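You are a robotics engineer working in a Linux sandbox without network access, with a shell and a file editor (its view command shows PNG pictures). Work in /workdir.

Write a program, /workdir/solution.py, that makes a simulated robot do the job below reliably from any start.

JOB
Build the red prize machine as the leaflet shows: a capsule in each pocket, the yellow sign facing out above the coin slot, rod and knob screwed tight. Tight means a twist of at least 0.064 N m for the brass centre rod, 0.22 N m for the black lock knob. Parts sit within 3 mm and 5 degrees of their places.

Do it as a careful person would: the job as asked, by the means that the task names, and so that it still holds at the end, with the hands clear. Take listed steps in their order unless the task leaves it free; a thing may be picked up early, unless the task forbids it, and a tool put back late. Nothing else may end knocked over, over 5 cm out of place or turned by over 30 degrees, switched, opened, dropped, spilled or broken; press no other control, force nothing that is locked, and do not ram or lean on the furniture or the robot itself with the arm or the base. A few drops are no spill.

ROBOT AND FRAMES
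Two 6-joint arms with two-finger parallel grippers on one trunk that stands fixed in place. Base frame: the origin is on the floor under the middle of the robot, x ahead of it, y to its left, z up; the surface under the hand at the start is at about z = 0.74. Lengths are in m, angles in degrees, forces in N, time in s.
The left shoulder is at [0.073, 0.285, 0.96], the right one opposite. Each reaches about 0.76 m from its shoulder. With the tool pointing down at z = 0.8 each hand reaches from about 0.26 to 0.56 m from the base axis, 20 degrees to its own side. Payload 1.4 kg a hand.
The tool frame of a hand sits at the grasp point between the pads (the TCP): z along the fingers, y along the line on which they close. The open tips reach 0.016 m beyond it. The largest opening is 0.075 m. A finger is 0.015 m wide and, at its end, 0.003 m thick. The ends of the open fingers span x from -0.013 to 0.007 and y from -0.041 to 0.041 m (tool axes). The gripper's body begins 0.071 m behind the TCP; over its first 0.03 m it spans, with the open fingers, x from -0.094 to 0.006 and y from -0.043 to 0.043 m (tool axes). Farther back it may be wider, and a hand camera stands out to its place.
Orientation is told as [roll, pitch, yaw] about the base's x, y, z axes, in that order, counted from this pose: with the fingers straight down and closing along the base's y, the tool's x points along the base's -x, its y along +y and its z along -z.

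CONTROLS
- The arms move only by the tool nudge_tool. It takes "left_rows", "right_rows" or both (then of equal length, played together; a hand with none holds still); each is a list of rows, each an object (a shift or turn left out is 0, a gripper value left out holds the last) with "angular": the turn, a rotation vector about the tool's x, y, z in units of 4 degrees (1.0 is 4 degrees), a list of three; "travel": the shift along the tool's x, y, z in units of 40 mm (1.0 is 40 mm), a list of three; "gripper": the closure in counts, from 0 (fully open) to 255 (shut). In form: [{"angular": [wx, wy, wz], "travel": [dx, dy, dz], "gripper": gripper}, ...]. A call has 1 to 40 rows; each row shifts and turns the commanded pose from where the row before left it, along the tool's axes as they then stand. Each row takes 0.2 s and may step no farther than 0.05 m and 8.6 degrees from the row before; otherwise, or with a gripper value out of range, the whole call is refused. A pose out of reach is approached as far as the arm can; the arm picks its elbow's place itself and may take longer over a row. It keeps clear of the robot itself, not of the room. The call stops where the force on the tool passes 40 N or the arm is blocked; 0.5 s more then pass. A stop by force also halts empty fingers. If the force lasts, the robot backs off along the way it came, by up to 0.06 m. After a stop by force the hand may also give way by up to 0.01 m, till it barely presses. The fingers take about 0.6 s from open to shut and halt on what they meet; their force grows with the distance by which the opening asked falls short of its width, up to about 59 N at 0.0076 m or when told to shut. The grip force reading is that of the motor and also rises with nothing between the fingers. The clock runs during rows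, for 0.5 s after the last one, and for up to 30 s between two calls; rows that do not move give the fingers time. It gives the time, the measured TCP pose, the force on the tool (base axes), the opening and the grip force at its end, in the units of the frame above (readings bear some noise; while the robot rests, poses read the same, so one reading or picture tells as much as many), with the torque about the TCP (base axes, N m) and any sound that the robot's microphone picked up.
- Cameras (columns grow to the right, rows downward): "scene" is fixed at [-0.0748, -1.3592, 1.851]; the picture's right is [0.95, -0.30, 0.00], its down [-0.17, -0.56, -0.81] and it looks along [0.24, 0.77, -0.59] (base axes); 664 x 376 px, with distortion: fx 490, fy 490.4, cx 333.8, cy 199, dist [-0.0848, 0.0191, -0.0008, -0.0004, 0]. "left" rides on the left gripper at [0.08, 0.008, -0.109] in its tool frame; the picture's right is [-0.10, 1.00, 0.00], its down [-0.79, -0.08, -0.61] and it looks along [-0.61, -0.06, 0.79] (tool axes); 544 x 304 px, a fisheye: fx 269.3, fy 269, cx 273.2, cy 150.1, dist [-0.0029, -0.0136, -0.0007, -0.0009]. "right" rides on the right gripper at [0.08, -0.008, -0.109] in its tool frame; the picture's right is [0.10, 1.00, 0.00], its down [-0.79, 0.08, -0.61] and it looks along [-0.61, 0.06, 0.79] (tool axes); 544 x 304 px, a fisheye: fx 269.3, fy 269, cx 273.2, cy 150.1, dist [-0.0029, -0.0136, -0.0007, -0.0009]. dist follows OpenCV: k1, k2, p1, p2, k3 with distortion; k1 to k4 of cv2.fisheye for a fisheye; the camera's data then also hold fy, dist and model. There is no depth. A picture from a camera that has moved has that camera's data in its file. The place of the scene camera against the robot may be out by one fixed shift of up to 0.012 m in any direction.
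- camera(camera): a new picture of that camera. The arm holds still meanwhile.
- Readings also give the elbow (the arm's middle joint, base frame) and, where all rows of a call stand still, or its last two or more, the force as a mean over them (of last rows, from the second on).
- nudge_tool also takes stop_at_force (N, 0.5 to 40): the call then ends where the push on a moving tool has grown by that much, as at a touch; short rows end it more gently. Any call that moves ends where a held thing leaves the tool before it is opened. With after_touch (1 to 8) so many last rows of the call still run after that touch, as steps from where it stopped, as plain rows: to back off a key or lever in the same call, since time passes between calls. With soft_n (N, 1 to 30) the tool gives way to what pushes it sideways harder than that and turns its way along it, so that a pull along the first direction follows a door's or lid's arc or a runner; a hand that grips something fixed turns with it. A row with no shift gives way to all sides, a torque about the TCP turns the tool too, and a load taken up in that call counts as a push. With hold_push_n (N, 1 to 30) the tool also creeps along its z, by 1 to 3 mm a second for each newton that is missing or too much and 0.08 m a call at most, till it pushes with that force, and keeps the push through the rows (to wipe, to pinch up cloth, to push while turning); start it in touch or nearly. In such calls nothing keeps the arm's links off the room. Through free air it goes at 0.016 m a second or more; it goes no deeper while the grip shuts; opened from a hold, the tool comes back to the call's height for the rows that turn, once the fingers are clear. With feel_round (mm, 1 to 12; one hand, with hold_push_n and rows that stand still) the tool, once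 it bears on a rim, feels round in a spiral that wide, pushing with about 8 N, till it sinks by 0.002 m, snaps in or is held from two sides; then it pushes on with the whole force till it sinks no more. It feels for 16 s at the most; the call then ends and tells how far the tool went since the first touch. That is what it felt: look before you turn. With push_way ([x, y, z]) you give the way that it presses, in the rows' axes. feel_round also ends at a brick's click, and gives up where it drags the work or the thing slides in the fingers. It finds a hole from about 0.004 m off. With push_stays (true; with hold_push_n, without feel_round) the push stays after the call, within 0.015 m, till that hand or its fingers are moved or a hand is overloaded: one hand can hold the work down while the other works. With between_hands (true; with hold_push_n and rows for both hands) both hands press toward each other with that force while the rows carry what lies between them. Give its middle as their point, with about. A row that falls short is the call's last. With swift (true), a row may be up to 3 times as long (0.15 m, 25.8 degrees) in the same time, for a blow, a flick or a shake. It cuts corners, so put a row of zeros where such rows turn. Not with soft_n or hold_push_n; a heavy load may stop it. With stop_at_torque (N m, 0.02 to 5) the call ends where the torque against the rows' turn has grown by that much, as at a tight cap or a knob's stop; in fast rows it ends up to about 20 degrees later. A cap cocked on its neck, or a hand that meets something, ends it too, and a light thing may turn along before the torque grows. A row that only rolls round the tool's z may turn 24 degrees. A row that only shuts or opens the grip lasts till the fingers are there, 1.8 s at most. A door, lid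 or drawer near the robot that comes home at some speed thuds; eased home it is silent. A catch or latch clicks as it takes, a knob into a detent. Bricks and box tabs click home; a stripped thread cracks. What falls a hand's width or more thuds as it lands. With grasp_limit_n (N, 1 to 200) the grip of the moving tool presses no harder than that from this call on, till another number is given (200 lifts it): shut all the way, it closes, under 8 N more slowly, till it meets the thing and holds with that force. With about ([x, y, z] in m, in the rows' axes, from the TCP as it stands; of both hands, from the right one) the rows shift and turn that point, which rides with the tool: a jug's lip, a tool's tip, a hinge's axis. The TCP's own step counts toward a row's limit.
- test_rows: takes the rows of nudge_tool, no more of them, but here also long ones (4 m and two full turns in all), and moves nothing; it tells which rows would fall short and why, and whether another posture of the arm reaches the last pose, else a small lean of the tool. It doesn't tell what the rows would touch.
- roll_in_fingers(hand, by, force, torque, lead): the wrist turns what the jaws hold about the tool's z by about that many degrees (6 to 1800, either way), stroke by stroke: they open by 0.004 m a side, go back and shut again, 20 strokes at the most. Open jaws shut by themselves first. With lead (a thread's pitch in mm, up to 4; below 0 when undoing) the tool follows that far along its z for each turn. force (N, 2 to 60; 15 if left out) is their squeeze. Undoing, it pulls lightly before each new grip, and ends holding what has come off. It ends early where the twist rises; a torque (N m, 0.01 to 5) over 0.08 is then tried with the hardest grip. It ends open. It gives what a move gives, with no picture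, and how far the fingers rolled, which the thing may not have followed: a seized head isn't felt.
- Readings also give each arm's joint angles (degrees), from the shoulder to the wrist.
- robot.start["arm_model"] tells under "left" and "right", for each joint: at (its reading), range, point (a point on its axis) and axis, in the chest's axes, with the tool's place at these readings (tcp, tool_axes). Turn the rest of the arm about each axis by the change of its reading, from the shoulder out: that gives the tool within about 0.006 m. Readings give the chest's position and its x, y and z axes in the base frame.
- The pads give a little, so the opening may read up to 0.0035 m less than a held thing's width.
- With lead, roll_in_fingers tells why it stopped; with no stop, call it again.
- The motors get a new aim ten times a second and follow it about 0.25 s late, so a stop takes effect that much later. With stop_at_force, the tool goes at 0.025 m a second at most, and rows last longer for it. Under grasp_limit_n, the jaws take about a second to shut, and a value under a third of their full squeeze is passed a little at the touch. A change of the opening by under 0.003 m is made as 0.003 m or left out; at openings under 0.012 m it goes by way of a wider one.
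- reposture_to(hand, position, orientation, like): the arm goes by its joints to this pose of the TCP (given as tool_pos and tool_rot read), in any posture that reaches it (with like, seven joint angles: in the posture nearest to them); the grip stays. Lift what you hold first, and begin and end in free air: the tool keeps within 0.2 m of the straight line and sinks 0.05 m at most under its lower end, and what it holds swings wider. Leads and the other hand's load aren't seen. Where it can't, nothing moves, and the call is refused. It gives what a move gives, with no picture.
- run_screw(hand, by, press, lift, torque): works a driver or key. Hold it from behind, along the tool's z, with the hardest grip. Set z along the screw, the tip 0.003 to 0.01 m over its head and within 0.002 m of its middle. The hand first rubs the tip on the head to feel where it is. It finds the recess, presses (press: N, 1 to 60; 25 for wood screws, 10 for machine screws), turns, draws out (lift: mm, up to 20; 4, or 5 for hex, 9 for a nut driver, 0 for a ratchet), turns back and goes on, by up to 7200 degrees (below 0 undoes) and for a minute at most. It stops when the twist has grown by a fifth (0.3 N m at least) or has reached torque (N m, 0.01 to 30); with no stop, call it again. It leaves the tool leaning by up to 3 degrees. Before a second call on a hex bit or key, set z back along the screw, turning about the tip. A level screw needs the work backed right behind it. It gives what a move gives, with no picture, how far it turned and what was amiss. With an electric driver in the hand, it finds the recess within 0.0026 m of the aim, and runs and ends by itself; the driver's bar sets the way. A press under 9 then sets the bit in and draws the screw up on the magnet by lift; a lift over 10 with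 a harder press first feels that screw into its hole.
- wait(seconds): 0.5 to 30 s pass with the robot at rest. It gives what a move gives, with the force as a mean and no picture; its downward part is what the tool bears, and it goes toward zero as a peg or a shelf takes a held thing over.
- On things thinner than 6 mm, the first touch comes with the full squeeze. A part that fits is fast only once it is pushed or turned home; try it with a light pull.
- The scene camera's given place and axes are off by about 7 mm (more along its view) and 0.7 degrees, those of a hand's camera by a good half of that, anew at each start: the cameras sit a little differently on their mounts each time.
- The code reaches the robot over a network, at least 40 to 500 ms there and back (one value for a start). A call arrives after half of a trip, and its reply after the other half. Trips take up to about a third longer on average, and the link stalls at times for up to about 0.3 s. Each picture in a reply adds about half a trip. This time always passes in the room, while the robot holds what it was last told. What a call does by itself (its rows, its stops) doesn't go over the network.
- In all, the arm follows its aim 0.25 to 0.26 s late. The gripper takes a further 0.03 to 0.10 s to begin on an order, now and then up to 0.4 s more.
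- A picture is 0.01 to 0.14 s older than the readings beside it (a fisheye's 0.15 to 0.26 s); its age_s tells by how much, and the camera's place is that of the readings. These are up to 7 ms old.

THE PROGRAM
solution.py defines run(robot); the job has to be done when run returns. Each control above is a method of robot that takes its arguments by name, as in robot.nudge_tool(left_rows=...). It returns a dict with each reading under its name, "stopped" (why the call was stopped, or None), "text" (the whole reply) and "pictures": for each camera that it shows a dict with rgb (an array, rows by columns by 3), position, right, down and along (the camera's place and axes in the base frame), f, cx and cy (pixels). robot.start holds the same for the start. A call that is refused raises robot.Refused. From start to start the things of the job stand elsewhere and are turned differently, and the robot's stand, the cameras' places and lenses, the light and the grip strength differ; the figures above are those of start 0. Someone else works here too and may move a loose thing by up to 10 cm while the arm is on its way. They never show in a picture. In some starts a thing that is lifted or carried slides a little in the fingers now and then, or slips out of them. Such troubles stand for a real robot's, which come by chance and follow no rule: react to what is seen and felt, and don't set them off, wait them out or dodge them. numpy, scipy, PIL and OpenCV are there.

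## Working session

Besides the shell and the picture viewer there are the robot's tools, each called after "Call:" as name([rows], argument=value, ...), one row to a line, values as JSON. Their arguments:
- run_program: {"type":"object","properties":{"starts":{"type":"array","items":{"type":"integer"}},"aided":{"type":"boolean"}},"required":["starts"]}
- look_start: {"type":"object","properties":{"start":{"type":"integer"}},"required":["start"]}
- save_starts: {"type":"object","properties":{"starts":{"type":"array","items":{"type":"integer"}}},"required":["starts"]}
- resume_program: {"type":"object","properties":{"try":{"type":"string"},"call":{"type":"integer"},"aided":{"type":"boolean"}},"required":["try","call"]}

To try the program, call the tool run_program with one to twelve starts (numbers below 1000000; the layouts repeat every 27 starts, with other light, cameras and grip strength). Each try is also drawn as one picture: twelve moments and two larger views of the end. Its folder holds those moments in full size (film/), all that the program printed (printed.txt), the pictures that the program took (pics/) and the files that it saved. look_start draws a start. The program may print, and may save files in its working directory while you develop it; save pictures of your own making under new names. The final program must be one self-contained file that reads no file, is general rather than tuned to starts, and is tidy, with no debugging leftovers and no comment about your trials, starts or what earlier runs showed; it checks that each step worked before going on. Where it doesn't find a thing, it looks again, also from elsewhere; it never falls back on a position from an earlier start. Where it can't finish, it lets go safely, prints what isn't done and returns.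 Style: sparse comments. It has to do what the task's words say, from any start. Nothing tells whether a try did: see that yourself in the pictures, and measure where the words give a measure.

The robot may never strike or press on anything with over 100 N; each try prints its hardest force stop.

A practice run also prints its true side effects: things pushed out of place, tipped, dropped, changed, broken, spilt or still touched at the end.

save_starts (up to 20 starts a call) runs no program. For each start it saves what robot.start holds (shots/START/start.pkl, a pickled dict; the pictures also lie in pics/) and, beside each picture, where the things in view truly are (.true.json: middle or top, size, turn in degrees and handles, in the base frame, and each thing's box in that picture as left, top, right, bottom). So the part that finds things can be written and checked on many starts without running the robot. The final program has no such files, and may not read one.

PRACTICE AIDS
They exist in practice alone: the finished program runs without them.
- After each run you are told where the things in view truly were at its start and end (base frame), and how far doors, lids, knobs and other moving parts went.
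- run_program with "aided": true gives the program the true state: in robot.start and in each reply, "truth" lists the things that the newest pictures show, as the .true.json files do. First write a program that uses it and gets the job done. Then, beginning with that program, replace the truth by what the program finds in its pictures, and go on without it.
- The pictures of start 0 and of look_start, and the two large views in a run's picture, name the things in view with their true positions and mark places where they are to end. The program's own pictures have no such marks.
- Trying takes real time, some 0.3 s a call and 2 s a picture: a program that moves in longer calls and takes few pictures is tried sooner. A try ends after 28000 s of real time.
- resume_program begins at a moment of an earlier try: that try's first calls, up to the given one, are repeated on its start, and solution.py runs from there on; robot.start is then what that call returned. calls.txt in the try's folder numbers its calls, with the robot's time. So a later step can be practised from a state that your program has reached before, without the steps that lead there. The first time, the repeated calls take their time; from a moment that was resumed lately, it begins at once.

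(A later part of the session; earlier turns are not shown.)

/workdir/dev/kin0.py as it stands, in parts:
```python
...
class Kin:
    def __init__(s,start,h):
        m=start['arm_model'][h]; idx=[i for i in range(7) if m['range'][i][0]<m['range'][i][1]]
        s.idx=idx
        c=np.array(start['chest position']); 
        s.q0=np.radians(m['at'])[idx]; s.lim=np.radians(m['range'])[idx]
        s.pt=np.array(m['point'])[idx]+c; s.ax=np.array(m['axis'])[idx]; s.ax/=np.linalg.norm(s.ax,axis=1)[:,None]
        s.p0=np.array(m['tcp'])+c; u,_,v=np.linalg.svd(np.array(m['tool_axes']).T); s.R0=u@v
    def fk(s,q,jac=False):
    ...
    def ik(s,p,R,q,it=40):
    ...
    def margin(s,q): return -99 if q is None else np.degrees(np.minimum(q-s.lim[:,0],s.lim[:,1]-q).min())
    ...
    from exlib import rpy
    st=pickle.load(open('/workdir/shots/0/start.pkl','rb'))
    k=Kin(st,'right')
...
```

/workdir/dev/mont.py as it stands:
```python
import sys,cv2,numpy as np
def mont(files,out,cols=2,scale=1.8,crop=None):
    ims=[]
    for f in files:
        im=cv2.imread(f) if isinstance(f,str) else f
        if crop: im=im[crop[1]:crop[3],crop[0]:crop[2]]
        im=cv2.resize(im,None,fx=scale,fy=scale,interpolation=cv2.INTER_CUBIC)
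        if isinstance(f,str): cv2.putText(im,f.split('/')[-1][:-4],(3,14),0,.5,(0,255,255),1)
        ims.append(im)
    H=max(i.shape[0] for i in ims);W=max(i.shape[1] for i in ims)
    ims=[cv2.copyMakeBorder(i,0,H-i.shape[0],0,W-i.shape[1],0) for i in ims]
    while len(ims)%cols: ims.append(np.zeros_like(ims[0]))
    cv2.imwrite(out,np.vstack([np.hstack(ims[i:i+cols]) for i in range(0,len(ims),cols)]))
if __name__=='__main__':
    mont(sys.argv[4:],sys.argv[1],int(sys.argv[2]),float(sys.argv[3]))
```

View /tmp/a.png

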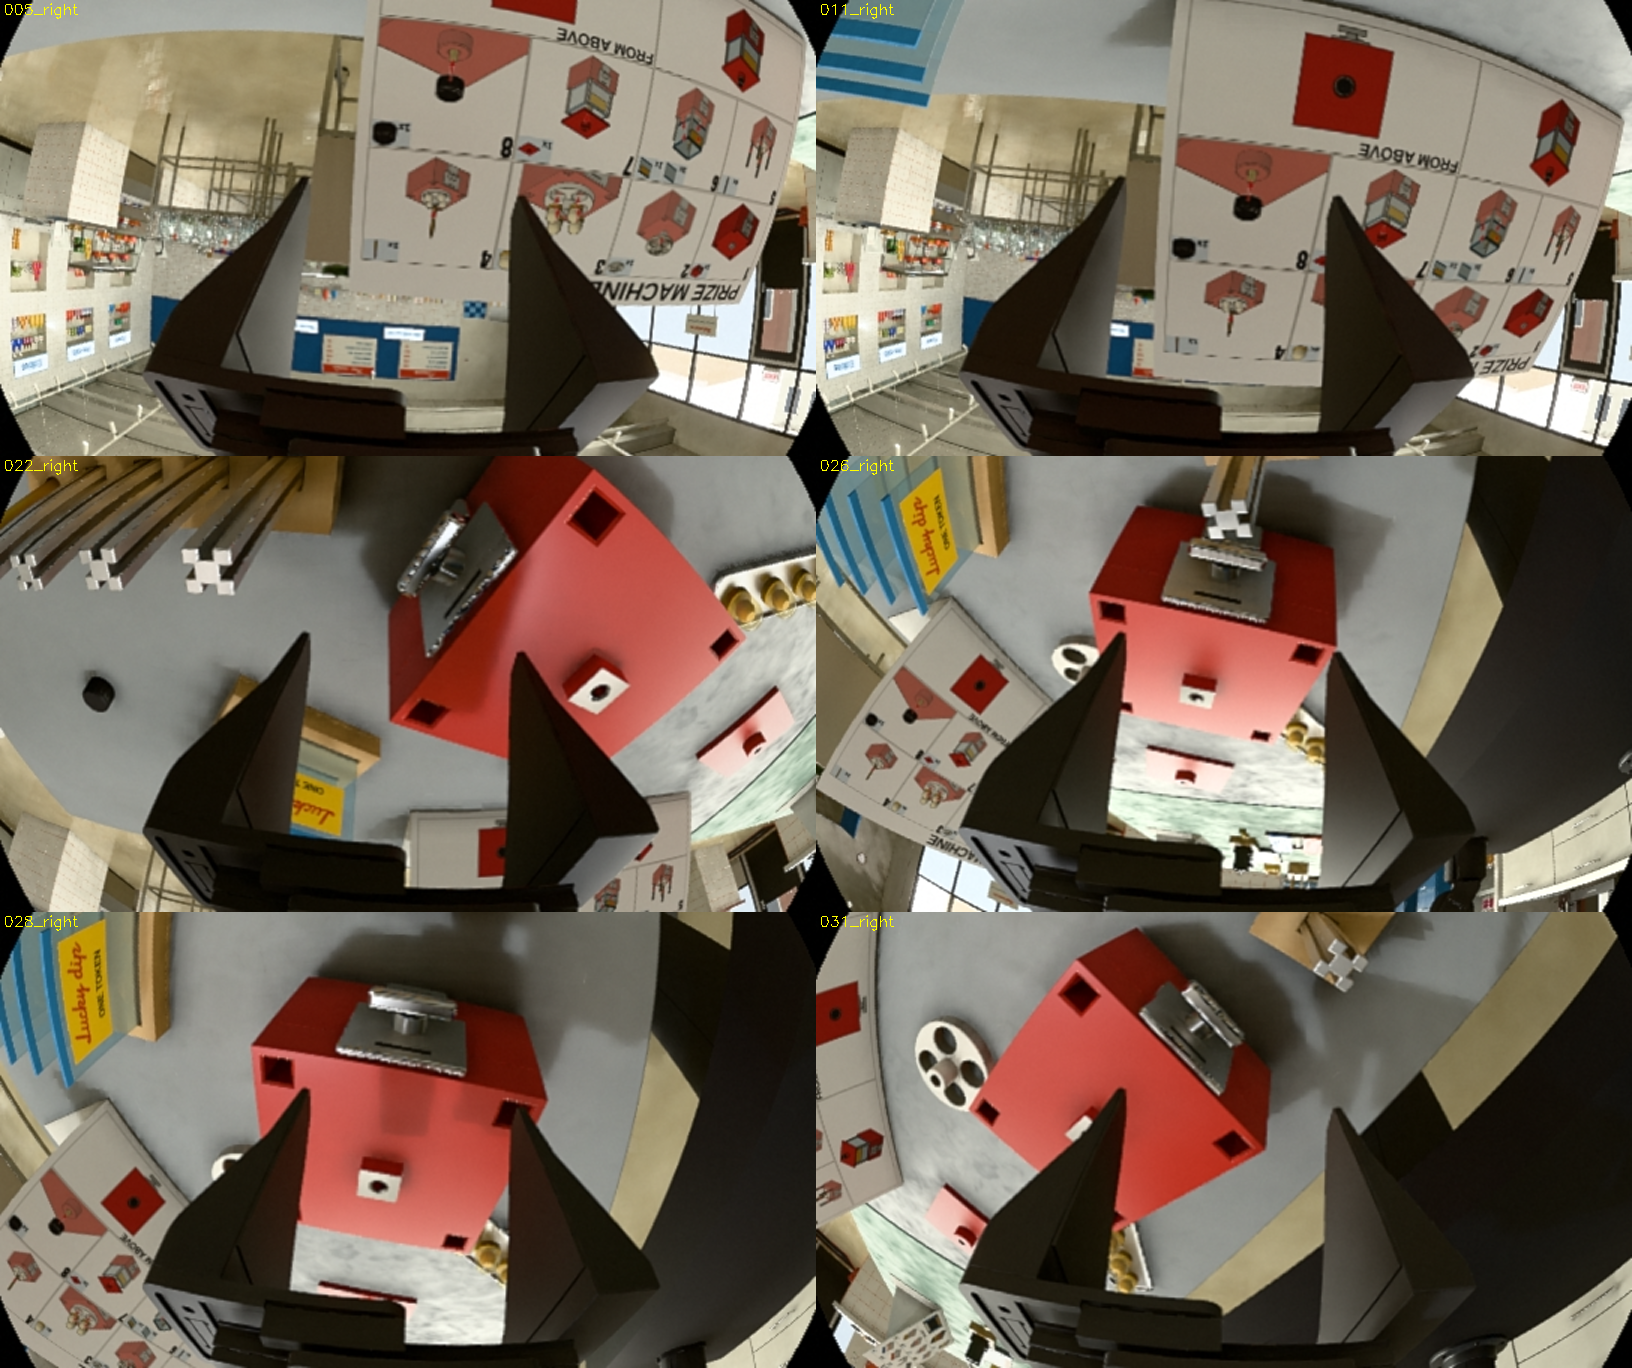

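```bash
cd /workdir/dev && sed '/^if __name__/,$d' kin0.py > k.txt && cat >> k.txt <<'E'
R0=np.diag([-1.,1,-1])
def rpy(r,p,y): return Rot.from_euler('xyz',[r,p,y],degrees=True).as_matrix()@R0
def torpy(R): return Rot.from_matrix(R@R0).as_euler('xyz',degrees=True)
class X:
    def __init__(s,robot):
        s.r=robot; s.last=robot.start; s.log=[('start',dict(robot.start))]
        st=dict(robot.start)
        if 'arm_model' not in st: st['arm_model']=ARM
        s.k={h:Kin(st,h) for h in('left','right')}
        s.cmd={h:s.pose(h) for h in('left','right')}
    def pose(s,h): return np.array(s.last[h+'_tool_pos']),rpy(*s.last[h+'_tool_rot'])
    def q(s,h): return np.radians(s.last[h+'_joint angles'])[s.k[h].idx]
    def rec(s,tag,rep):
        s.last=rep; s.log.append((tag,dict(rep))); return rep
    def solve(s,h,p,R):
        k=s.k[h]
        for q0 in (s.q(h),np.radians([0,20,90,60,90,0]),np.radians([0,50,50,40,90,0])):
            q=k.ik(np.array(p,float),R,q0)
            if q is not None:
                q=(q+np.pi)%(2*np.pi)-np.pi
                if k.margin(q)>2: return q
    def torows(s,h,poses,grip=None):
        p0,Ra=s.cmd[h]; out=[]
        for p,R in poses:
            row={'travel':(Ra.T@(p-p0)/0.04).tolist(),'angular':(np.degrees(Rot.from_matrix(Ra.T@R).as_rotvec())/4).tolist()}
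            if grip is not None: row['gripper']=grip
            out.append(row); p0,Ra=p,R
        return out
    def play(s,h,poses,grip=None,quiet=False,**kw):
        for i in range(0,len(poses),40):
            rep=s.rec('go',s.r.nudge_tool(**{h+'_rows':s.torows(h,poses[i:i+40],grip)},**kw))
            s.cmd[h]=poses[i:i+40][-1]; s.log[-1][1]['cmd']=(h,)+s.cmd[h]
            ex=[l for l in rep['text'].split('\n') if not l.startswith(('left_','right_','chest','time','left joints','right joints'))]
            bad=rep['stopped'] or any('out of reach' in l for l in ex)
            if bad: break
        p,R=poses[-1]; pm,Rm=s.pose(h)
        if not quiet or ex: print(h[0],p.round(3),'e',((pm-p)*1000).round(1),np.degrees(Rot.from_matrix(Rm@R.T).as_rotvec()).round(1),'F',rep[h+'_contact_force'],'w',rep[h+'_gripper_width'],ex or '')
        if bad: s.cmd[h]=s.pose(h)
        return rep
    def line(s,h,p,R=None,step=0.03,ang=7,**kw):
        p=np.array(p,float); p0,Ra=s.cmd[h]
        if R is None: R=Ra
        w=Rot.from_matrix(Ra.T@R).as_rotvec()
        n=max(1,math.ceil(np.linalg.norm(p-p0)/step),math.ceil(np.degrees(np.linalg.norm(w))/ang))
        return s.play(h,[(p0+(p-p0)*i/n,Ra@Rot.from_rotvec(w*i/n).as_matrix()) for i in range(1,n+1)],**kw)
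    def go(s,h,p,R,**kw):
        k=s.k[h]; q1=s.solve(h,p,R)
        if q1 is None: print('no ik',h,np.round(p,3),torpy(R).round()); return None
        q0=k.ik(*s.cmd[h],s.q(h))
        for n in range(1,200):
            ps=[k.fk(q0+(q1-q0)*i/n) for i in range(n+1)]
            if all(np.linalg.norm(a[0]-b[0])<0.035 and Rot.from_matrix(a[1].T@b[1]).magnitude()<0.135 for a,b in zip(ps,ps[1:])): break
        return s.play(h,ps[1:],**kw)
    def grip(s,h,g,**kw): return s.play(h,[s.cmd[h]],grip=g,**kw)
    def pic(s,c,tag='pic'):
        rep=s.r.camera(camera=c)
        d=dict(s.last); d.update(rep); s.log.append((tag+':'+c,d)); return rep
    def save(s): pickle.dump(s.log,open('log.pkl','wb'))
def look(h,target,dist,az,el):
    sg=1 if h=='left' else -1
    cp=np.array([0.08,0.008*sg,-0.109])
    v=np.array([math.cos(math.radians(az))*math.cos(math.radians(el)),math.sin(math.radians(az))*math.cos(math.radians(el)),-math.sin(math.radians(el))])
    R=rpy(0,-(90-el-20),az)
    c=np.array(target)-dist*v
    return c-R@cp,R
E
python3 - <<'E'
import pickle
st=pickle.load(open('/workdir/shots/0/start.pkl','rb'))
open('/workdir/dev/exlib.py','w').write(open('/workdir/dev/k.txt').read()+'ARM='+repr(st['arm_model'])+'\n')
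E
cat > e3.py <<'E'
def run(robot):
    x=X(robot)
    def view(h,t,d,az,el,tag,zmin):
        p,R=look(h,t,d,az,el)
        if p[2]<zmin: p[2]=zmin
        if x.solve(h,p,R) is None: print('skip',tag,az,el); return
        c=x.cmd[h]
        if x.solve(h,c[0]+[0,0,0.04],c[1]) is not None and c[0][2]<0.95: x.line(h,c[0]+[0,0,0.04],quiet=True)
        if x.solve(h,p+[0,0,0.04],R) is not None: x.go(h,p+[0,0,0.04],R,quiet=True)
        x.go(h,p,R,quiet=True); x.play(h,[x.cmd[h]],quiet=True); x.pic(h,tag)
    try:
        x.go('left',[0.30,0.40,1.0],rpy(0,0,0))
        h='right'
        B=[0.364,-0.047,0.83]
        for az,el,d in [(0,70,0.18),(40,70,0.2),(70,55,0.22),(70,70,0.17),(110,65,0.22),(-20,70,0.2),(70,88,0.17),(40,60,0.15)]:
            view(h,B,d,az,el,'base',0.87 if az not in(70,110) else 0.91)
        x.go(h,[0.40,-0.1,0.95],rpy(0,-10,30))
        for az,el,d in [(30,60,0.17),(60,55,0.16),(90,65,0.15),(120,65,0.15),(100,45,0.19)]:
            view(h,[0.53,0.053,0.76],d,az,el,'wheel',0.82)
        x.go(h,[0.45,-0.15,0.97],rpy(0,-15,0))
        for az,el,d in [(0,60,0.22),(-28,65,0.2),(30,60,0.2),(62,70,0.2),(-28,50,0.24),(90,70,0.18)]:
            view(h,[0.55,-0.207,0.80],d,az,el,'pane',0.885)
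        x.go(h,[0.38,-0.3,0.97],rpy(0,0,0))
        for y,az,el,d in [(-0.26,0,70,0.17),(-0.3,0,88,0.15),(-0.33,-40,70,0.15),(-0.34,40,70,0.13),(-0.23,60,80,0.15),(-0.3,0,55,0.2)]:
            view(h,[0.311,y,0.86],d,az,el,'post',0.905)
        x.go(h,[0.42,-0.38,0.95],rpy(0,-10,0))
        for az,el,d in [(0,65,0.14),(-40,50,0.15)]:
            view(h,[0.51,-0.39,0.75],d,az,el,'knob',0.80)
        x.go(h,[0.42,-0.38,0.97],rpy(0,-10,0))
        x.go(h,[0.3,-0.35,1.0],rpy(0,0,0))
        h='left'
        for az,el,d in [(0,68,0.2),(-40,68,0.17),(70,70,0.17),(0,50,0.2)]:
            view(h,[0.503,0.358,0.755],d,az,el,'lid',0.81)
        x.go(h,[0.35,0.25,0.95],rpy(0,0,0))
        for az,el,d in [(0,70,0.17),(-40,70,0.15),(20,85,0.15),(-10,55,0.17)]:
            view(h,[0.30,0.2,0.76],d,az,el,'caps',0.81)
        x.go(h,[0.35,0.25,1.0],rpy(0,-10,0))
        # right gripper seen from the left hand
        x.go('left',[0.33,0.18,0.95],rpy(0,-45,-80))
        for yaw,g in [(0,0),(45,0),(90,0),(135,0),(135,255),(90,255),(0,255),(-45,255)]:
            x.go('right',[0.33,-0.06,0.93],rpy(0,0,yaw),grip=g,quiet=True); x.pic('left','grip'); 
            if yaw==90: x.pic('right','self')
        x.go('left',[0.35,0.25,1.0],rpy(0,-10,0))
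        h='right'
        p=np.array([0.35,-0.08,0.95]); R=rpy(0,0,45)
        x.go(h,p,R)
        for ax in range(3):
            for d in [1,2,3,4,6,4,3,2,1,0,-1,-2,-4,0]:
                v=np.zeros(3); v[ax]=d/1000
                x.line(h,p+v,quiet=True); print(ax,d,((x.pose(h)[0]-p)*1000).round(1),(torpy(x.pose(h)[1])-[0,0,45]).round(1))
    finally: x.save()
E
cat exlib.py e3.py > ../solution.py
```

```text
(no output)
```

Call:
run_program(starts=[0], aided=true)

```text
start 0: the program ran to its end; ended at 193 s after 192 calls; force stops 0; side effects: none; picture: runs/005_start0/film.png
truly, at the start (base frame, m): prize machine base middle [0.36, -0.057, 0.791], turned -20.0 degrees; pocket wheel middle [0.53, 0.053, 0.758], turned -73.0 degrees; yellow capsule middle [0.265, 0.257, 0.76], turned -61.0 degrees; yellow capsule middle [0.288, 0.216, 0.76], turned -61.0 degrees; yellow capsule middle [0.311, 0.175, 0.76], turned -61.0 degrees; yellow capsule middle [0.334, 0.134, 0.76], turned -61.0 degrees; corner post middle [0.311, -0.196, 0.807], turned -90.0 degrees; corner post middle [0.311, -0.232, 0.807], turned -90.0 degrees; corner post middle [0.311, -0.268, 0.807], turned -90.0 degrees; corner post middle [0.311, -0.304, 0.807], turned -90.0 degrees; sign pane middle [0.523, -0.191, 0.795], turned -118.0 degrees; plain pane middle [0.554, -0.207, 0.795], turned -118.0 degrees; plain pane middle [0.586, -0.224, 0.795], turned -118.0 degrees; plain pane middle [0.618, -0.241, 0.795], turned -118.0 degrees; prize machine lid middle [0.503, 0.358, 0.754], turned -21.0 degrees; brass centre rod middle [0.311, -0.34, 0.811], turned -90.0 degrees
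truly, at the end (base frame, m): prize machine base middle [0.36, -0.057, 0.791], turned -20.0 degrees; pocket wheel middle [0.53, 0.053, 0.758], turned -73.0 degrees; yellow capsule middle [0.265, 0.257, 0.76], turned -61.0 degrees; yellow capsule middle [0.288, 0.216, 0.76], turned -61.0 degrees; yellow capsule middle [0.311, 0.175, 0.76], turned -61.0 degrees; yellow capsule middle [0.334, 0.134, 0.76], turned -61.0 degrees; corner post middle [0.311, -0.196, 0.807], turned -90.0 degrees; corner post middle [0.311, -0.232, 0.807], turned -90.0 degrees; corner post middle [0.311, -0.268, 0.807], turned -90.0 degrees; corner post middle [0.311, -0.304, 0.807], turned -90.0 degrees; sign pane middle [0.523, -0.191, 0.795], turned -118.0 degrees; plain pane middle [0.554, -0.207, 0.795], turned -118.0 degrees; plain pane middle [0.586, -0.224, 0.795], turned -118.0 degrees; plain pane middle [0.618, -0.241, 0.795], turned -118.0 degrees; prize machine lid middle [0.503, 0.358, 0.754], turned -21.0 degrees; brass centre rod middle [0.311, -0.34, 0.811], turned -90.0 degrees
 55
skip wheel 90 65
skip wheel 120 65
skip wheel 100 45
r [ 0.45 -0.15  0.97] e [-1.  -0.7 -0.6] [0.3 0.  0.4] F [-2.1, -0.2, -0.7] w 0.0751 
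skip pane -28 65
skip pane 62 70
skip pane 90 70
r [ 0.38 -0.3   0.97] e [ 1.3  2.8 -1.8] [-0.2 -0.3 -0. ] F [-2.0, -0.1, -0.2] w 0.0751 
r [ 0.42 -0.38  0.95] e [-0.5  0.8  1. ] [-0.2 -0.2 -0.4] F [-0.8, 0.9, 0.4] w 0.0751 
r [ 0.42 -0.38  0.97] e [ 0.2 -1.1 -1.6] [-0.2  0.  -0. ] F [1.9, -0.2, 0.7] w 0.0751 
r [ 0.3  -0.35  1.  ] e [ 3.9 -1.1 -1.2] [ 0.4 -0.4  0.2] F [1.3, -1.3, -0.3] w 0.0751 
l [0.35 0.25 0.95] e [-0.5 -0.3 -2.6] [-0.1  0.4  0.1] F [-1.0, 0.3, -0.6] w 0.0751 
l [0.35 0.25 1.  ] e [-1.2  1.  -1.1] [0.3 0.2 0.2] F [-0.6, -0.4, -0.6] w 0.0751 
l [0.33 0.18 0.95] e [-0.9  0.6 -0.7] [0.2 0.5 0.3] F [0.9, -0.6, -0.7] w 0.0751 
l [0.35 0.25 1.  ] e [-1.  -0.2  0.2] [-0.2 -0.1 -0. ] F [-2.3, -0.1, -1.6] w 0.0751 
r [ 0.35 -0.08  0.95] e [ 1.8 -0.4  0.3] [ 0.3 -0.4 -0.4] F [-1.2, -0.5, 0.4] w 0.0 
0 1 [1.8 0.4 0.6] [-0.  -0.4 -0.3]
0 2 [2.2 1.2 0.3] [ 0.  -0.4 -0.2]
0 3 [3.3 1.  0.2] [ 0.  -0.5 -0.3]
0 4 [ 4.4  1.3 -0.2] [ 0.  -0.5 -0.2]
0 6 [6.4 1.3 0.3] [ 0.  -0.4 -0.2]
0 4 [ 5.3  1.3 -0.5] [ 0.  -0.3 -0.1]
0 3 [ 4.6  0.7 -0.8] [-0.  -0.1 -0.1]
0 2 [ 2.3  0.4 -1.7] [0.  0.2 0. ]
0 1 [ 1.7 -0.3 -1.7] [0.  0.2 0. ]
0 0 [ 1.9 -0.4 -1.8] [0.  0.3 0. ]
0 -1 [ 0.6 -0.1 -1.3] [0.  0.3 0. ]
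0 -2 [-0.6 -0.8 -2.2] [0.1 0.4 0. ]
0 -4 [-2.6 -0.9 -2.1] [0.1 0.4 0.1]
0 0 [-0.5  0.2  0.1] [-0.  -0.1 -0.1]
1 1 [-0.4  0.7  0.3] [-0.  -0.2  0. ]
1 2 [-0.7  1.2  0.3] [-0.  -0.2  0. ]
1 3 [-0.3  2.1  0.2] [-0.  -0.3  0. ]
1 4 [0.6 3.4 1.1] [ 0.  -0.4  0. ]
1 6 [0.9 4.8 0.8] [ 0.  -0.4  0.1]
1 4 [1.3 4.3 0.9] [ 0.  -0.4  0. ]
1 3 [0.7 3.6 0.3] [-0.  -0.2 -0.1]
1 2 [0.9 3.1 0.2] [-0.  -0.2 -0.1]
1 1 [ 1.2  1.9 -0.3] [-0.  -0.1 -0.1]
1 0 [ 1.2  2.  -0.5] [-0.  -0.1 -0.1]
1 -1 [-0.6  0.4 -1. ] [ 0.   0.2 -0.1]
1 -2 [ 0.2 -1.4 -1. ] [-0.   0.2 -0.2]
1 -4 [-0.7 -2.7 -0.9] [ 0.   0.3 -0.2]
1 0 [-1.2 -1.7 -0.6] [0.  0.3 0. ]
2 1 [-0.1 -0.5  0.8] [ 0.  -0.1  0. ]
2 2 [-0.2 -0.6  1.3] [0. 0. 0.]
2 3 [ 2.  -0.4  4. ] [ 0.  -0.4 -0.1]
2 4 [0.6 0.1 4.6] [-0.  -0.3  0. ]
2 6 [ 0.8 -0.1  5.6] [-0.  -0.2  0. ]
2 4 [0.9 0.  5.5] [-0.  -0.3  0. ]
2 3 [0.9 0.1 5.1] [-0.  -0.3  0. ]
2 2 [ 0.7 -0.2  3.7] [-0.  -0.2  0. ]
2 1 [ 0.4 -0.3  2.4] [-0.  -0.2  0. ]
2 0 [ 0.  -0.5  1.8] [ 0.  -0.1  0. ]
2 -1 [ 0.3 -0.1  1.6] [-0.  -0.2  0. ]
2 -2 [ 0.1 -0.7 -0.8] [ 0.  -0.1  0. ]
2 -4 [-0.1 -0.9 -3.3] [0. 0. 0.]
2 0 [ 0.  -1.1 -1.9] [ 0.   0.  -0.1]
```

```bash
cd /workdir; cat > dev/lm.py <<'E'
import sys,pickle,cv2,numpy as np
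sys.path.insert(0,'/workdir/dev')
from mont import mont
def pics(run,tag):
    L=pickle.load(open(run+'/log.pkl','rb'))
    return [(t,r) for t,r in L if t.startswith(tag+':')]
if __name__=='__main__':
    run,tags,cols,sc=sys.argv[1:5]
    ims=[]
    for tag in tags.split(','):
        sel=None
        if '=' in tag: tag,sel=tag.split('='); sel=[int(a) for a in sel.split('+')]
        for i,(t,r) in enumerate(pics(run,tag)):
            if sel is None or i in sel:
                im=r['pictures'][t.split(':')[1]]['rgb'][:,:,::-1].copy(); ims.append(im)
    crop=[int(a) for a in sys.argv[5].split(',')] if len(sys.argv)>5 else None
    mont(ims,'/tmp/a.png',int(cols),float(sc),crop)
E
python3 dev/lm.py runs/005_start0 grip 3 1.2; cp /tmp/a.png /tmp/b.png;  python3 dev/lm.py runs/005_start0 wheel,post=0+3+5,knob,lid=1+3,caps=1+3,base=3+7 4 2.2 160,0,380,170
```

```text
(no output)
```

View /tmp/b.png

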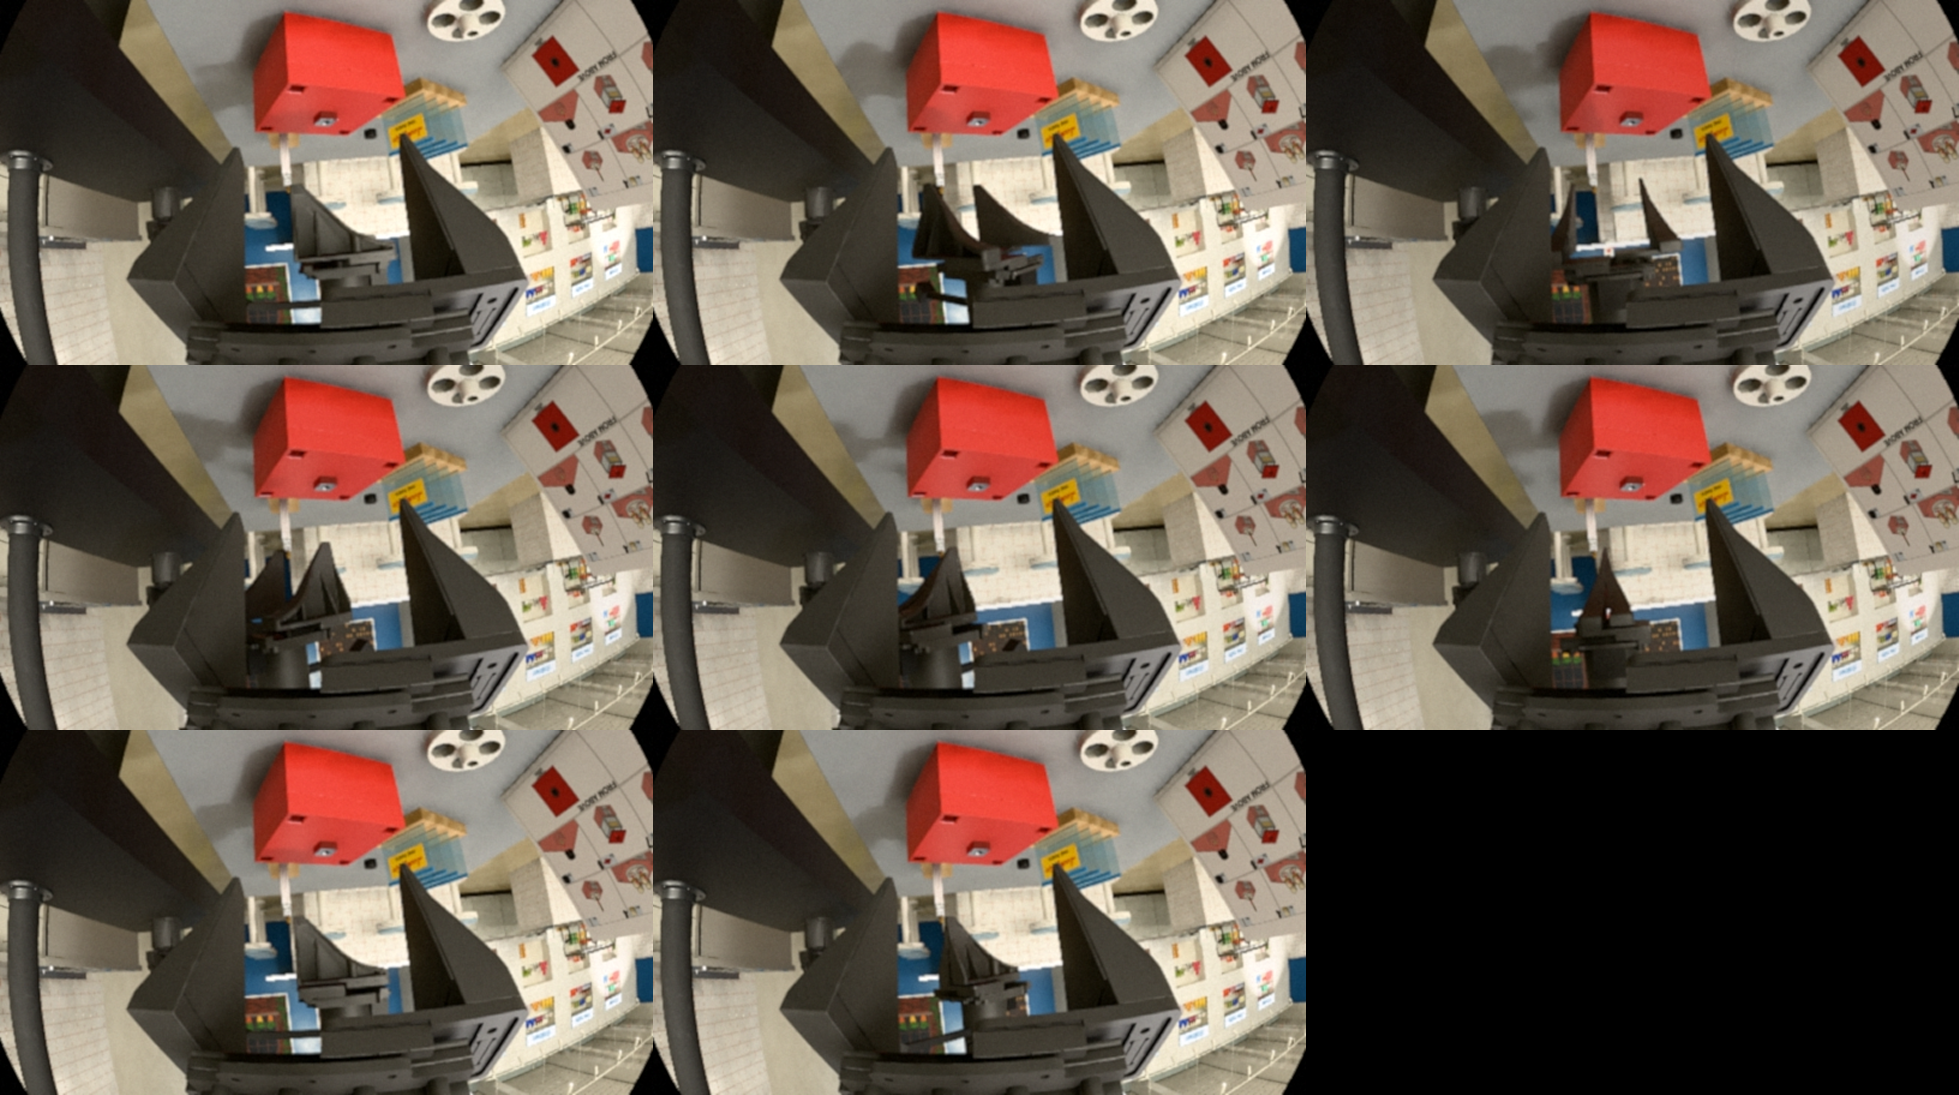

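View /tmp/a.png

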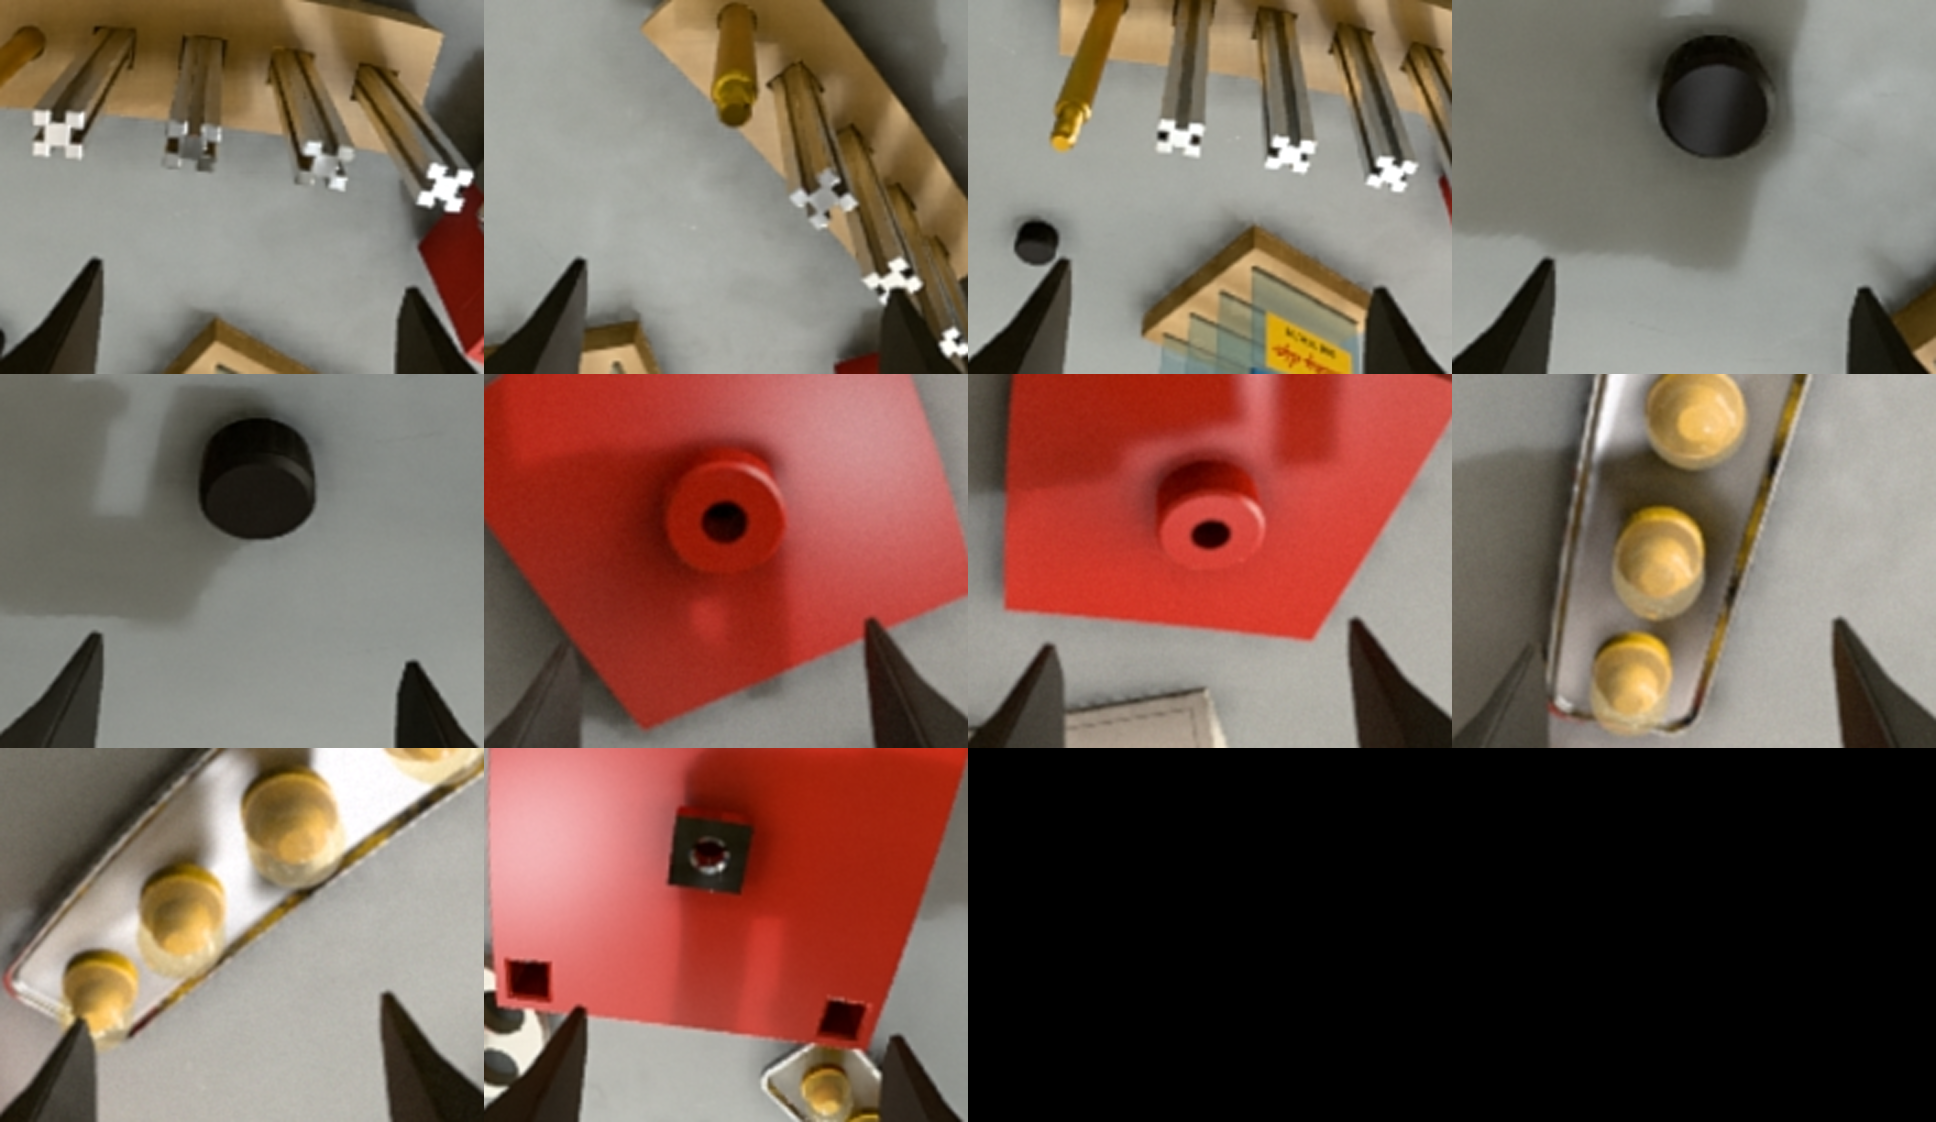

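```bash
cd /workdir/dev && cat > vis0.py <<'E'
import numpy as np, cv2, math, pickle
from scipy.spatial.transform import Rotation as Rot
def T_(R=np.eye(3),p=(0,0,0)):
    T=np.eye(4);T[:3,:3]=R;T[:3,3]=p;return T
def inv(T): return T_(T[:3,:3].T,-T[:3,:3].T@T[:3,3])
def ex(v): return T_(cv2.Rodrigues(np.array(v[3:6],float))[0],v[:3])
def lg(T): return np.r_[T[:3,3],Rot.from_matrix(T[:3,:3]).as_rotvec()]
def ap(T,P): return np.asarray(P)@T[:3,:3].T+T[:3,3]
def rz(a,p=(0,0,0)): return T_(cv2.Rodrigues(np.array([0,0,math.radians(a)]))[0],p)
class View:
    def __init__(s,pic):
        s.rgb=pic['rgb']; s.im=cv2.GaussianBlur(s.rgb.astype(np.float32),(0,0),0.6)
        u,_,v=np.linalg.svd(np.array([pic['right'],pic['down'],pic['along']]).T)
        s.T=T_(u@v,pic['position']); s.f=np.array([pic['f'],pic['fy']]); s.c=np.array([pic['cx'],pic['cy']]); s.k=np.array(pic['dist']); s.fish=pic['model']=='fisheye'
    def proj(s,P):
        r=np.hypot(P[...,0],P[...,1])+1e-12; t=np.arctan2(r,P[...,2]); t2=t*t; k=s.k
        d=t*(1+t2*(k[0]+t2*(k[1]+t2*(k[2]+t2*k[3]))))
        return P[...,:2]*(d/r)[...,None]*s.f+s.c
    def ray(s,uv):
        m=(np.array(uv,float)-s.c)/s.f; d=np.linalg.norm(m,axis=-1)+1e-12; t=d.copy(); k=s.k
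        for _ in range(8):
            t2=t*t; t=d/(1+t2*(k[0]+t2*(k[1]+t2*(k[2]+t2*k[3]))))
        return np.concatenate([m*(np.sin(t)/d)[...,None],np.cos(t)[...,None]],-1)
    def sample(s,uv,im=None):
        sh=uv.shape[:-1]; m=uv.reshape(-1,sh[-1],2).astype(np.float32)
        o=cv2.remap(s.im if im is None else im,m[...,0],m[...,1],cv2.INTER_CUBIC,borderMode=cv2.BORDER_REPLICATE)
        return o.reshape(sh+o.shape[2:])
    def search(s,uv,n,L,minc=4):
        o=np.arange(-L-1,L+1.01,0.5); t=n[:,::-1]*[1,-1]
        pr=sum(s.sample(uv[:,None]+o[None,:,None]*n[:,None]+a*t[:,None]) for a in(-1,0,1))/3
        g=np.linalg.norm(pr[:,2:]-pr[:,:-2],axis=-1); o=o[1:-1]
        w=g*np.exp(-0.5*(o/(L*0.8))**2); pk=np.zeros_like(g,bool); pk[:,1:-1]=(g[:,1:-1]>=g[:,2:])&(g[:,1:-1]>g[:,:-2])
        i=np.argmax(w*pk,1).clip(1,len(o)-2); a=np.arange(len(i))
        y0,y1,y2=g[a,i-1],g[a,i],g[a,i+1]
        d=o[i]+0.25*(y0-y2)/np.minimum(y0-2*y1+y2,-1e-6)
        return d,pk[a,i]&(y1>minc),y1
def seg(a,b,n):
    a=np.array(a,float);b=np.array(b,float);t=((np.arange(n)+.5)/n*.84+.08)[:,None]
    return np.hstack([a+(b-a)*t,np.tile((b-a)/np.linalg.norm(b-a),(n,1))])
def square(cx,cy,z,hx,hy,n):
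    c=[(cx-hx,cy-hy,z),(cx+hx,cy-hy,z),(cx+hx,cy+hy,z),(cx-hx,cy+hy,z)]
    return np.vstack([seg(c[i],c[(i+1)%4],n) for i in range(4)])
def circ(cx,cy,z,r,n):
    a=np.arange(n)*2*np.pi/n
    return np.c_[cx+r*np.cos(a),cy+r*np.sin(a),np.full(n,z),-np.sin(a),np.cos(a),0*a]
def hit_box(c,P,lo,hi,eps=3e-4):
    d=P-c; d=np.where(np.abs(d)<1e-9,1e-9,d); a=(np.array(lo)+eps-c)/d; b=(np.array(hi)-eps-c)/d
    t0=np.minimum(a,b).max(1);t1=np.maximum(a,b).min(1)
    return (t0<t1)&(t0<1)&(t1>0)
def hit_cyl(c,P,xy,r,z0,z1,eps=3e-4):
    d=P-c; o=c[:2]-xy; A=(d[:,:2]**2).sum(1)+1e-15; B=d[:,:2]@o; D=B*B-A*(o@o-(r-eps)**2); s=np.sqrt(np.maximum(D,0))
    dz=np.where(np.abs(d[:,2])<1e-9,1e-9,d[:,2]); a=(z0+eps-c[2])/dz;b=(z1-eps-c[2])/dz
    t0=np.maximum((-B-s)/A,np.minimum(a,b));t1=np.minimum((-B+s)/A,np.maximum(a,b))
    return (D>0)&(t0<t1)&(t0<1)&(t1>0)
def gripmask(h):
    m=np.zeros((304,544),np.uint8)
    P=np.array([(92,250),(105,205),(198,112),(212,112),(210,238),(332,238),(333,125),(352,125),(445,245),(420,304),(130,304)])
    if h=='left': P=P*[-1,1]+[546,-4]; P[-2:,1]=304
    cv2.fillPoly(m,[P.astype(np.int32)],1); return cv2.dilate(m,np.ones((7,7),np.uint8))
def bundle(views,model,x0,sig,camsig=(0.01,0.08),Ls=(12,8,5,3,2,2,1.5),dx0=None,verbose=True):
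    """model(x,c)->(samples Nx6, visible) in the object's frame; v.C = camera in the object's frame"""
    x=np.array(x0,float);nx=len(x);nv=len(views); D=np.zeros((nv,6))
    def px(v,x,d):
        C=v.C@ex(d); S,vis=model(x,C[:3,3]); Ci=inv(C); return v.proj(ap(Ci,S[:,:3])),S,vis,Ci
    for L in Ls:
        ob=[]
        for v,d in zip(views,D):
            uv,S,vis,Ci=px(v,x,d); t=v.proj(ap(Ci,S[:,:3]+1e-4*S[:,3:]))-uv; t/=np.linalg.norm(t,axis=1)[:,None]+1e-12; n=t[:,::-1]*[1,-1]
            H,W=v.rgb.shape[:2]; iu=np.round(uv).astype(int)
            vis=vis&(iu[:,0]>3)&(iu[:,0]<W-4)&(iu[:,1]>3)&(iu[:,1]<H-4); vis&=v.mask[iu[:,1].clip(0,H-1),iu[:,0].clip(0,W-1)]==0
            dd,ok,_=v.search(uv,n,L); ob.append((vis&ok,uv+dd[:,None]*n,n)); v.vis=vis
        for it in range(3):
            A=np.diag(np.r_[1/np.array(sig)**2,np.tile(np.repeat(1/np.array(camsig)**2,3),nv)]); b=A@np.r_[x0-x,-D.ravel()]
            for k,(v,(ok,m,n)) in enumerate(zip(views,ob)):
                f=lambda x,d:((px(v,x,d)[0]-m)*n).sum(1)[ok]
                r=f(x,D[k]); e=1e-6
                J=np.array([(f(x+e*u,D[k])-r)/e for u in np.eye(nx)]+[(f(x,D[k]+e*u)-r)/e for u in np.eye(6)]).T
                w=1/(1+(r/(0.25*L))**2)**2/0.5**2; ii=np.r_[np.arange(nx),nx+6*k+np.arange(6)]
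                A[np.ix_(ii,ii)]+=J.T@(J*w[:,None]); b[ii]-=J.T@(w*r); v.r=r; v.m=m[ok]
            s=np.linalg.solve(A,b); x+=s[:nx]; D+=s[nx:].reshape(nv,6)
    for v,d in zip(views,D): v.uv=px(v,x,d)[0]; v.C=v.C@ex(d)
    if verbose: print('fit',[(len(v.r),round(float(np.median(np.abs(v.r))),2)) for v in views])
    return x,np.sqrt(np.diag(np.linalg.inv(A)))[:nx]
def draw(v,sc=3,box=None):
    im=cv2.resize(v.rgb[:,:,::-1],None,fx=sc,fy=sc,interpolation=cv2.INTER_CUBIC)
    for u in v.uv[v.vis]: cv2.circle(im,tuple(int(round(a)) for a in (u+.5)*sc-.5),1,(0,255,0),-1)
    if box: im=im[box[1]*sc:box[3]*sc,box[0]*sc:box[2]*sc]
    return im
def load(run,tag):
    out=[]
    for t,r in pickle.load(open(run+'/log.pkl','rb')):
        if t.startswith(tag+':'):
            h=t.split(':')[1]; v=View(r['pictures'][h]); v.h=h; v.rep=r; v.mask=gripmask(h); out.append(v)
    return out
E
cat > m1.py <<'E'
from vis0 import *
from mont import mont
V=load('../runs/005_start0','base')
TB=rz(-20,np.array([0.36,-0.057,0.74])+rz(-20)[:3,1]*0.011)
def outer(x,c):
    H=x[0]; h=0.07
    S=np.vstack([square(0,0,H,h,h,24),square(0,0,0,h,h,16)]+[seg((a*h,b*h,0),(a*h,b*h,H),12) for a in(-1,1) for b in(-1,1)])
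    return S,~hit_box(c,S[:,:3],(-h,-h,0),(h,h,H))&~hit_box(c,S[:,:3],(-.035,-.093,0),(.035,-.06,H-.003))
def full(x,c):
    S,vis=outer(x,c); H,a,s,d,hd,r=x
    S2=np.vstack([square(i*a,j*a,H,s,s,5) for i in(-1,1) for j in(-1,1)]+[square(0,0,H+hd,d,d,6),circ(0,0,H+hd,r,12)])
    return np.vstack([S,S2]),np.r_[vis,np.ones(len(S2),bool)]
for v in V: v.C=inv(TB)@v.T
bundle(V,outer,[0.09],[1e-4],Ls=(25,20,14,10,6,4))
x,s=bundle(V,full,[0.09,0.057,0.008,0.011,0.012,0.004],[.003]*6,Ls=(6,5,4,3,2,2,1.5))
print(x*1000,s*1000)
for v in V:
    Ct=TB@v.C; e=Ct@inv(v.T); print(((Ct[:3,3]-v.T[:3,3])*1000).round(1),np.degrees(lg(e)[3:]).round(2),np.degrees(lg(inv(v.T)@Ct)[3:]).round(2),v.rep['right_joint angles'])
mont([draw(v,2,(120,0,440,230)) for v in V[:6]],'/tmp/a.png',3,1)
E
python3 m1.py
```

```text
fit [(62, 0.06), (57, 0.08), (67, 0.1), (55, 0.11), (81, 0.16), (62, 0.12), (55, 0.11)]
fit [(147, 0.21), (146, 0.14), (151, 0.16), (128, 0.14), (160, 0.19), (142, 0.16), (90, 0.16)]
[90.39115265 57.52655563  8.17588205 11.02630275  9.83232416  3.91430624] [2.35054815 0.04632614 0.03858482 0.03916489 0.17126816 0.07048195]
[-5.7 -8.3 -7.5] [ 3.43 -1.47  3.92] [-1.77  5.   -1.11] [35.2, 42.6, 0.0, 65.7, 71.4, 89.6, 35.1]
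[ -0.5  -5.  -12. ] [ 3.66 -1.2   3.64] [-3.43  3.58 -1.85] [40.7, 43.0, 0.0, 62.0, 75.4, 89.9, 1.1]
[  1.2   0.5 -10.3] [ 3.66 -2.66  4.22] [-4.34  2.26 -3.78] [39.3, 19.0, 0.0, 93.3, 54.4, 82.6, -29.8]
[  2.7  -0.6 -12.6] [ 3.55 -0.64  3.81] [-3.59  2.53 -2.86] [44.9, 42.5, 0.0, 62.7, 75.0, 90.0, -25.2]
[  1.1   7.1 -10.7] [ 4.16 -0.9   3.85] [-3.39  0.66 -4.58] [43.5, 28.3, 0.0, 80.2, 69.8, 85.6, -66.3]
[-9.5 -6.2 -5. ] [ 3.05 -1.53  3.96] [-0.71  5.06 -1.08] [34.0, 37.2, 0.0, 70.8, 71.7, 89.8, 53.8]
[ -5.6 -14.4 -14.5] [ 5.68 -3.58  3.23] [-6.61  3.29 -1.01] [40.8, 35.9, 0.0, 80.7, 53.3, 90.2, 1.1]
```

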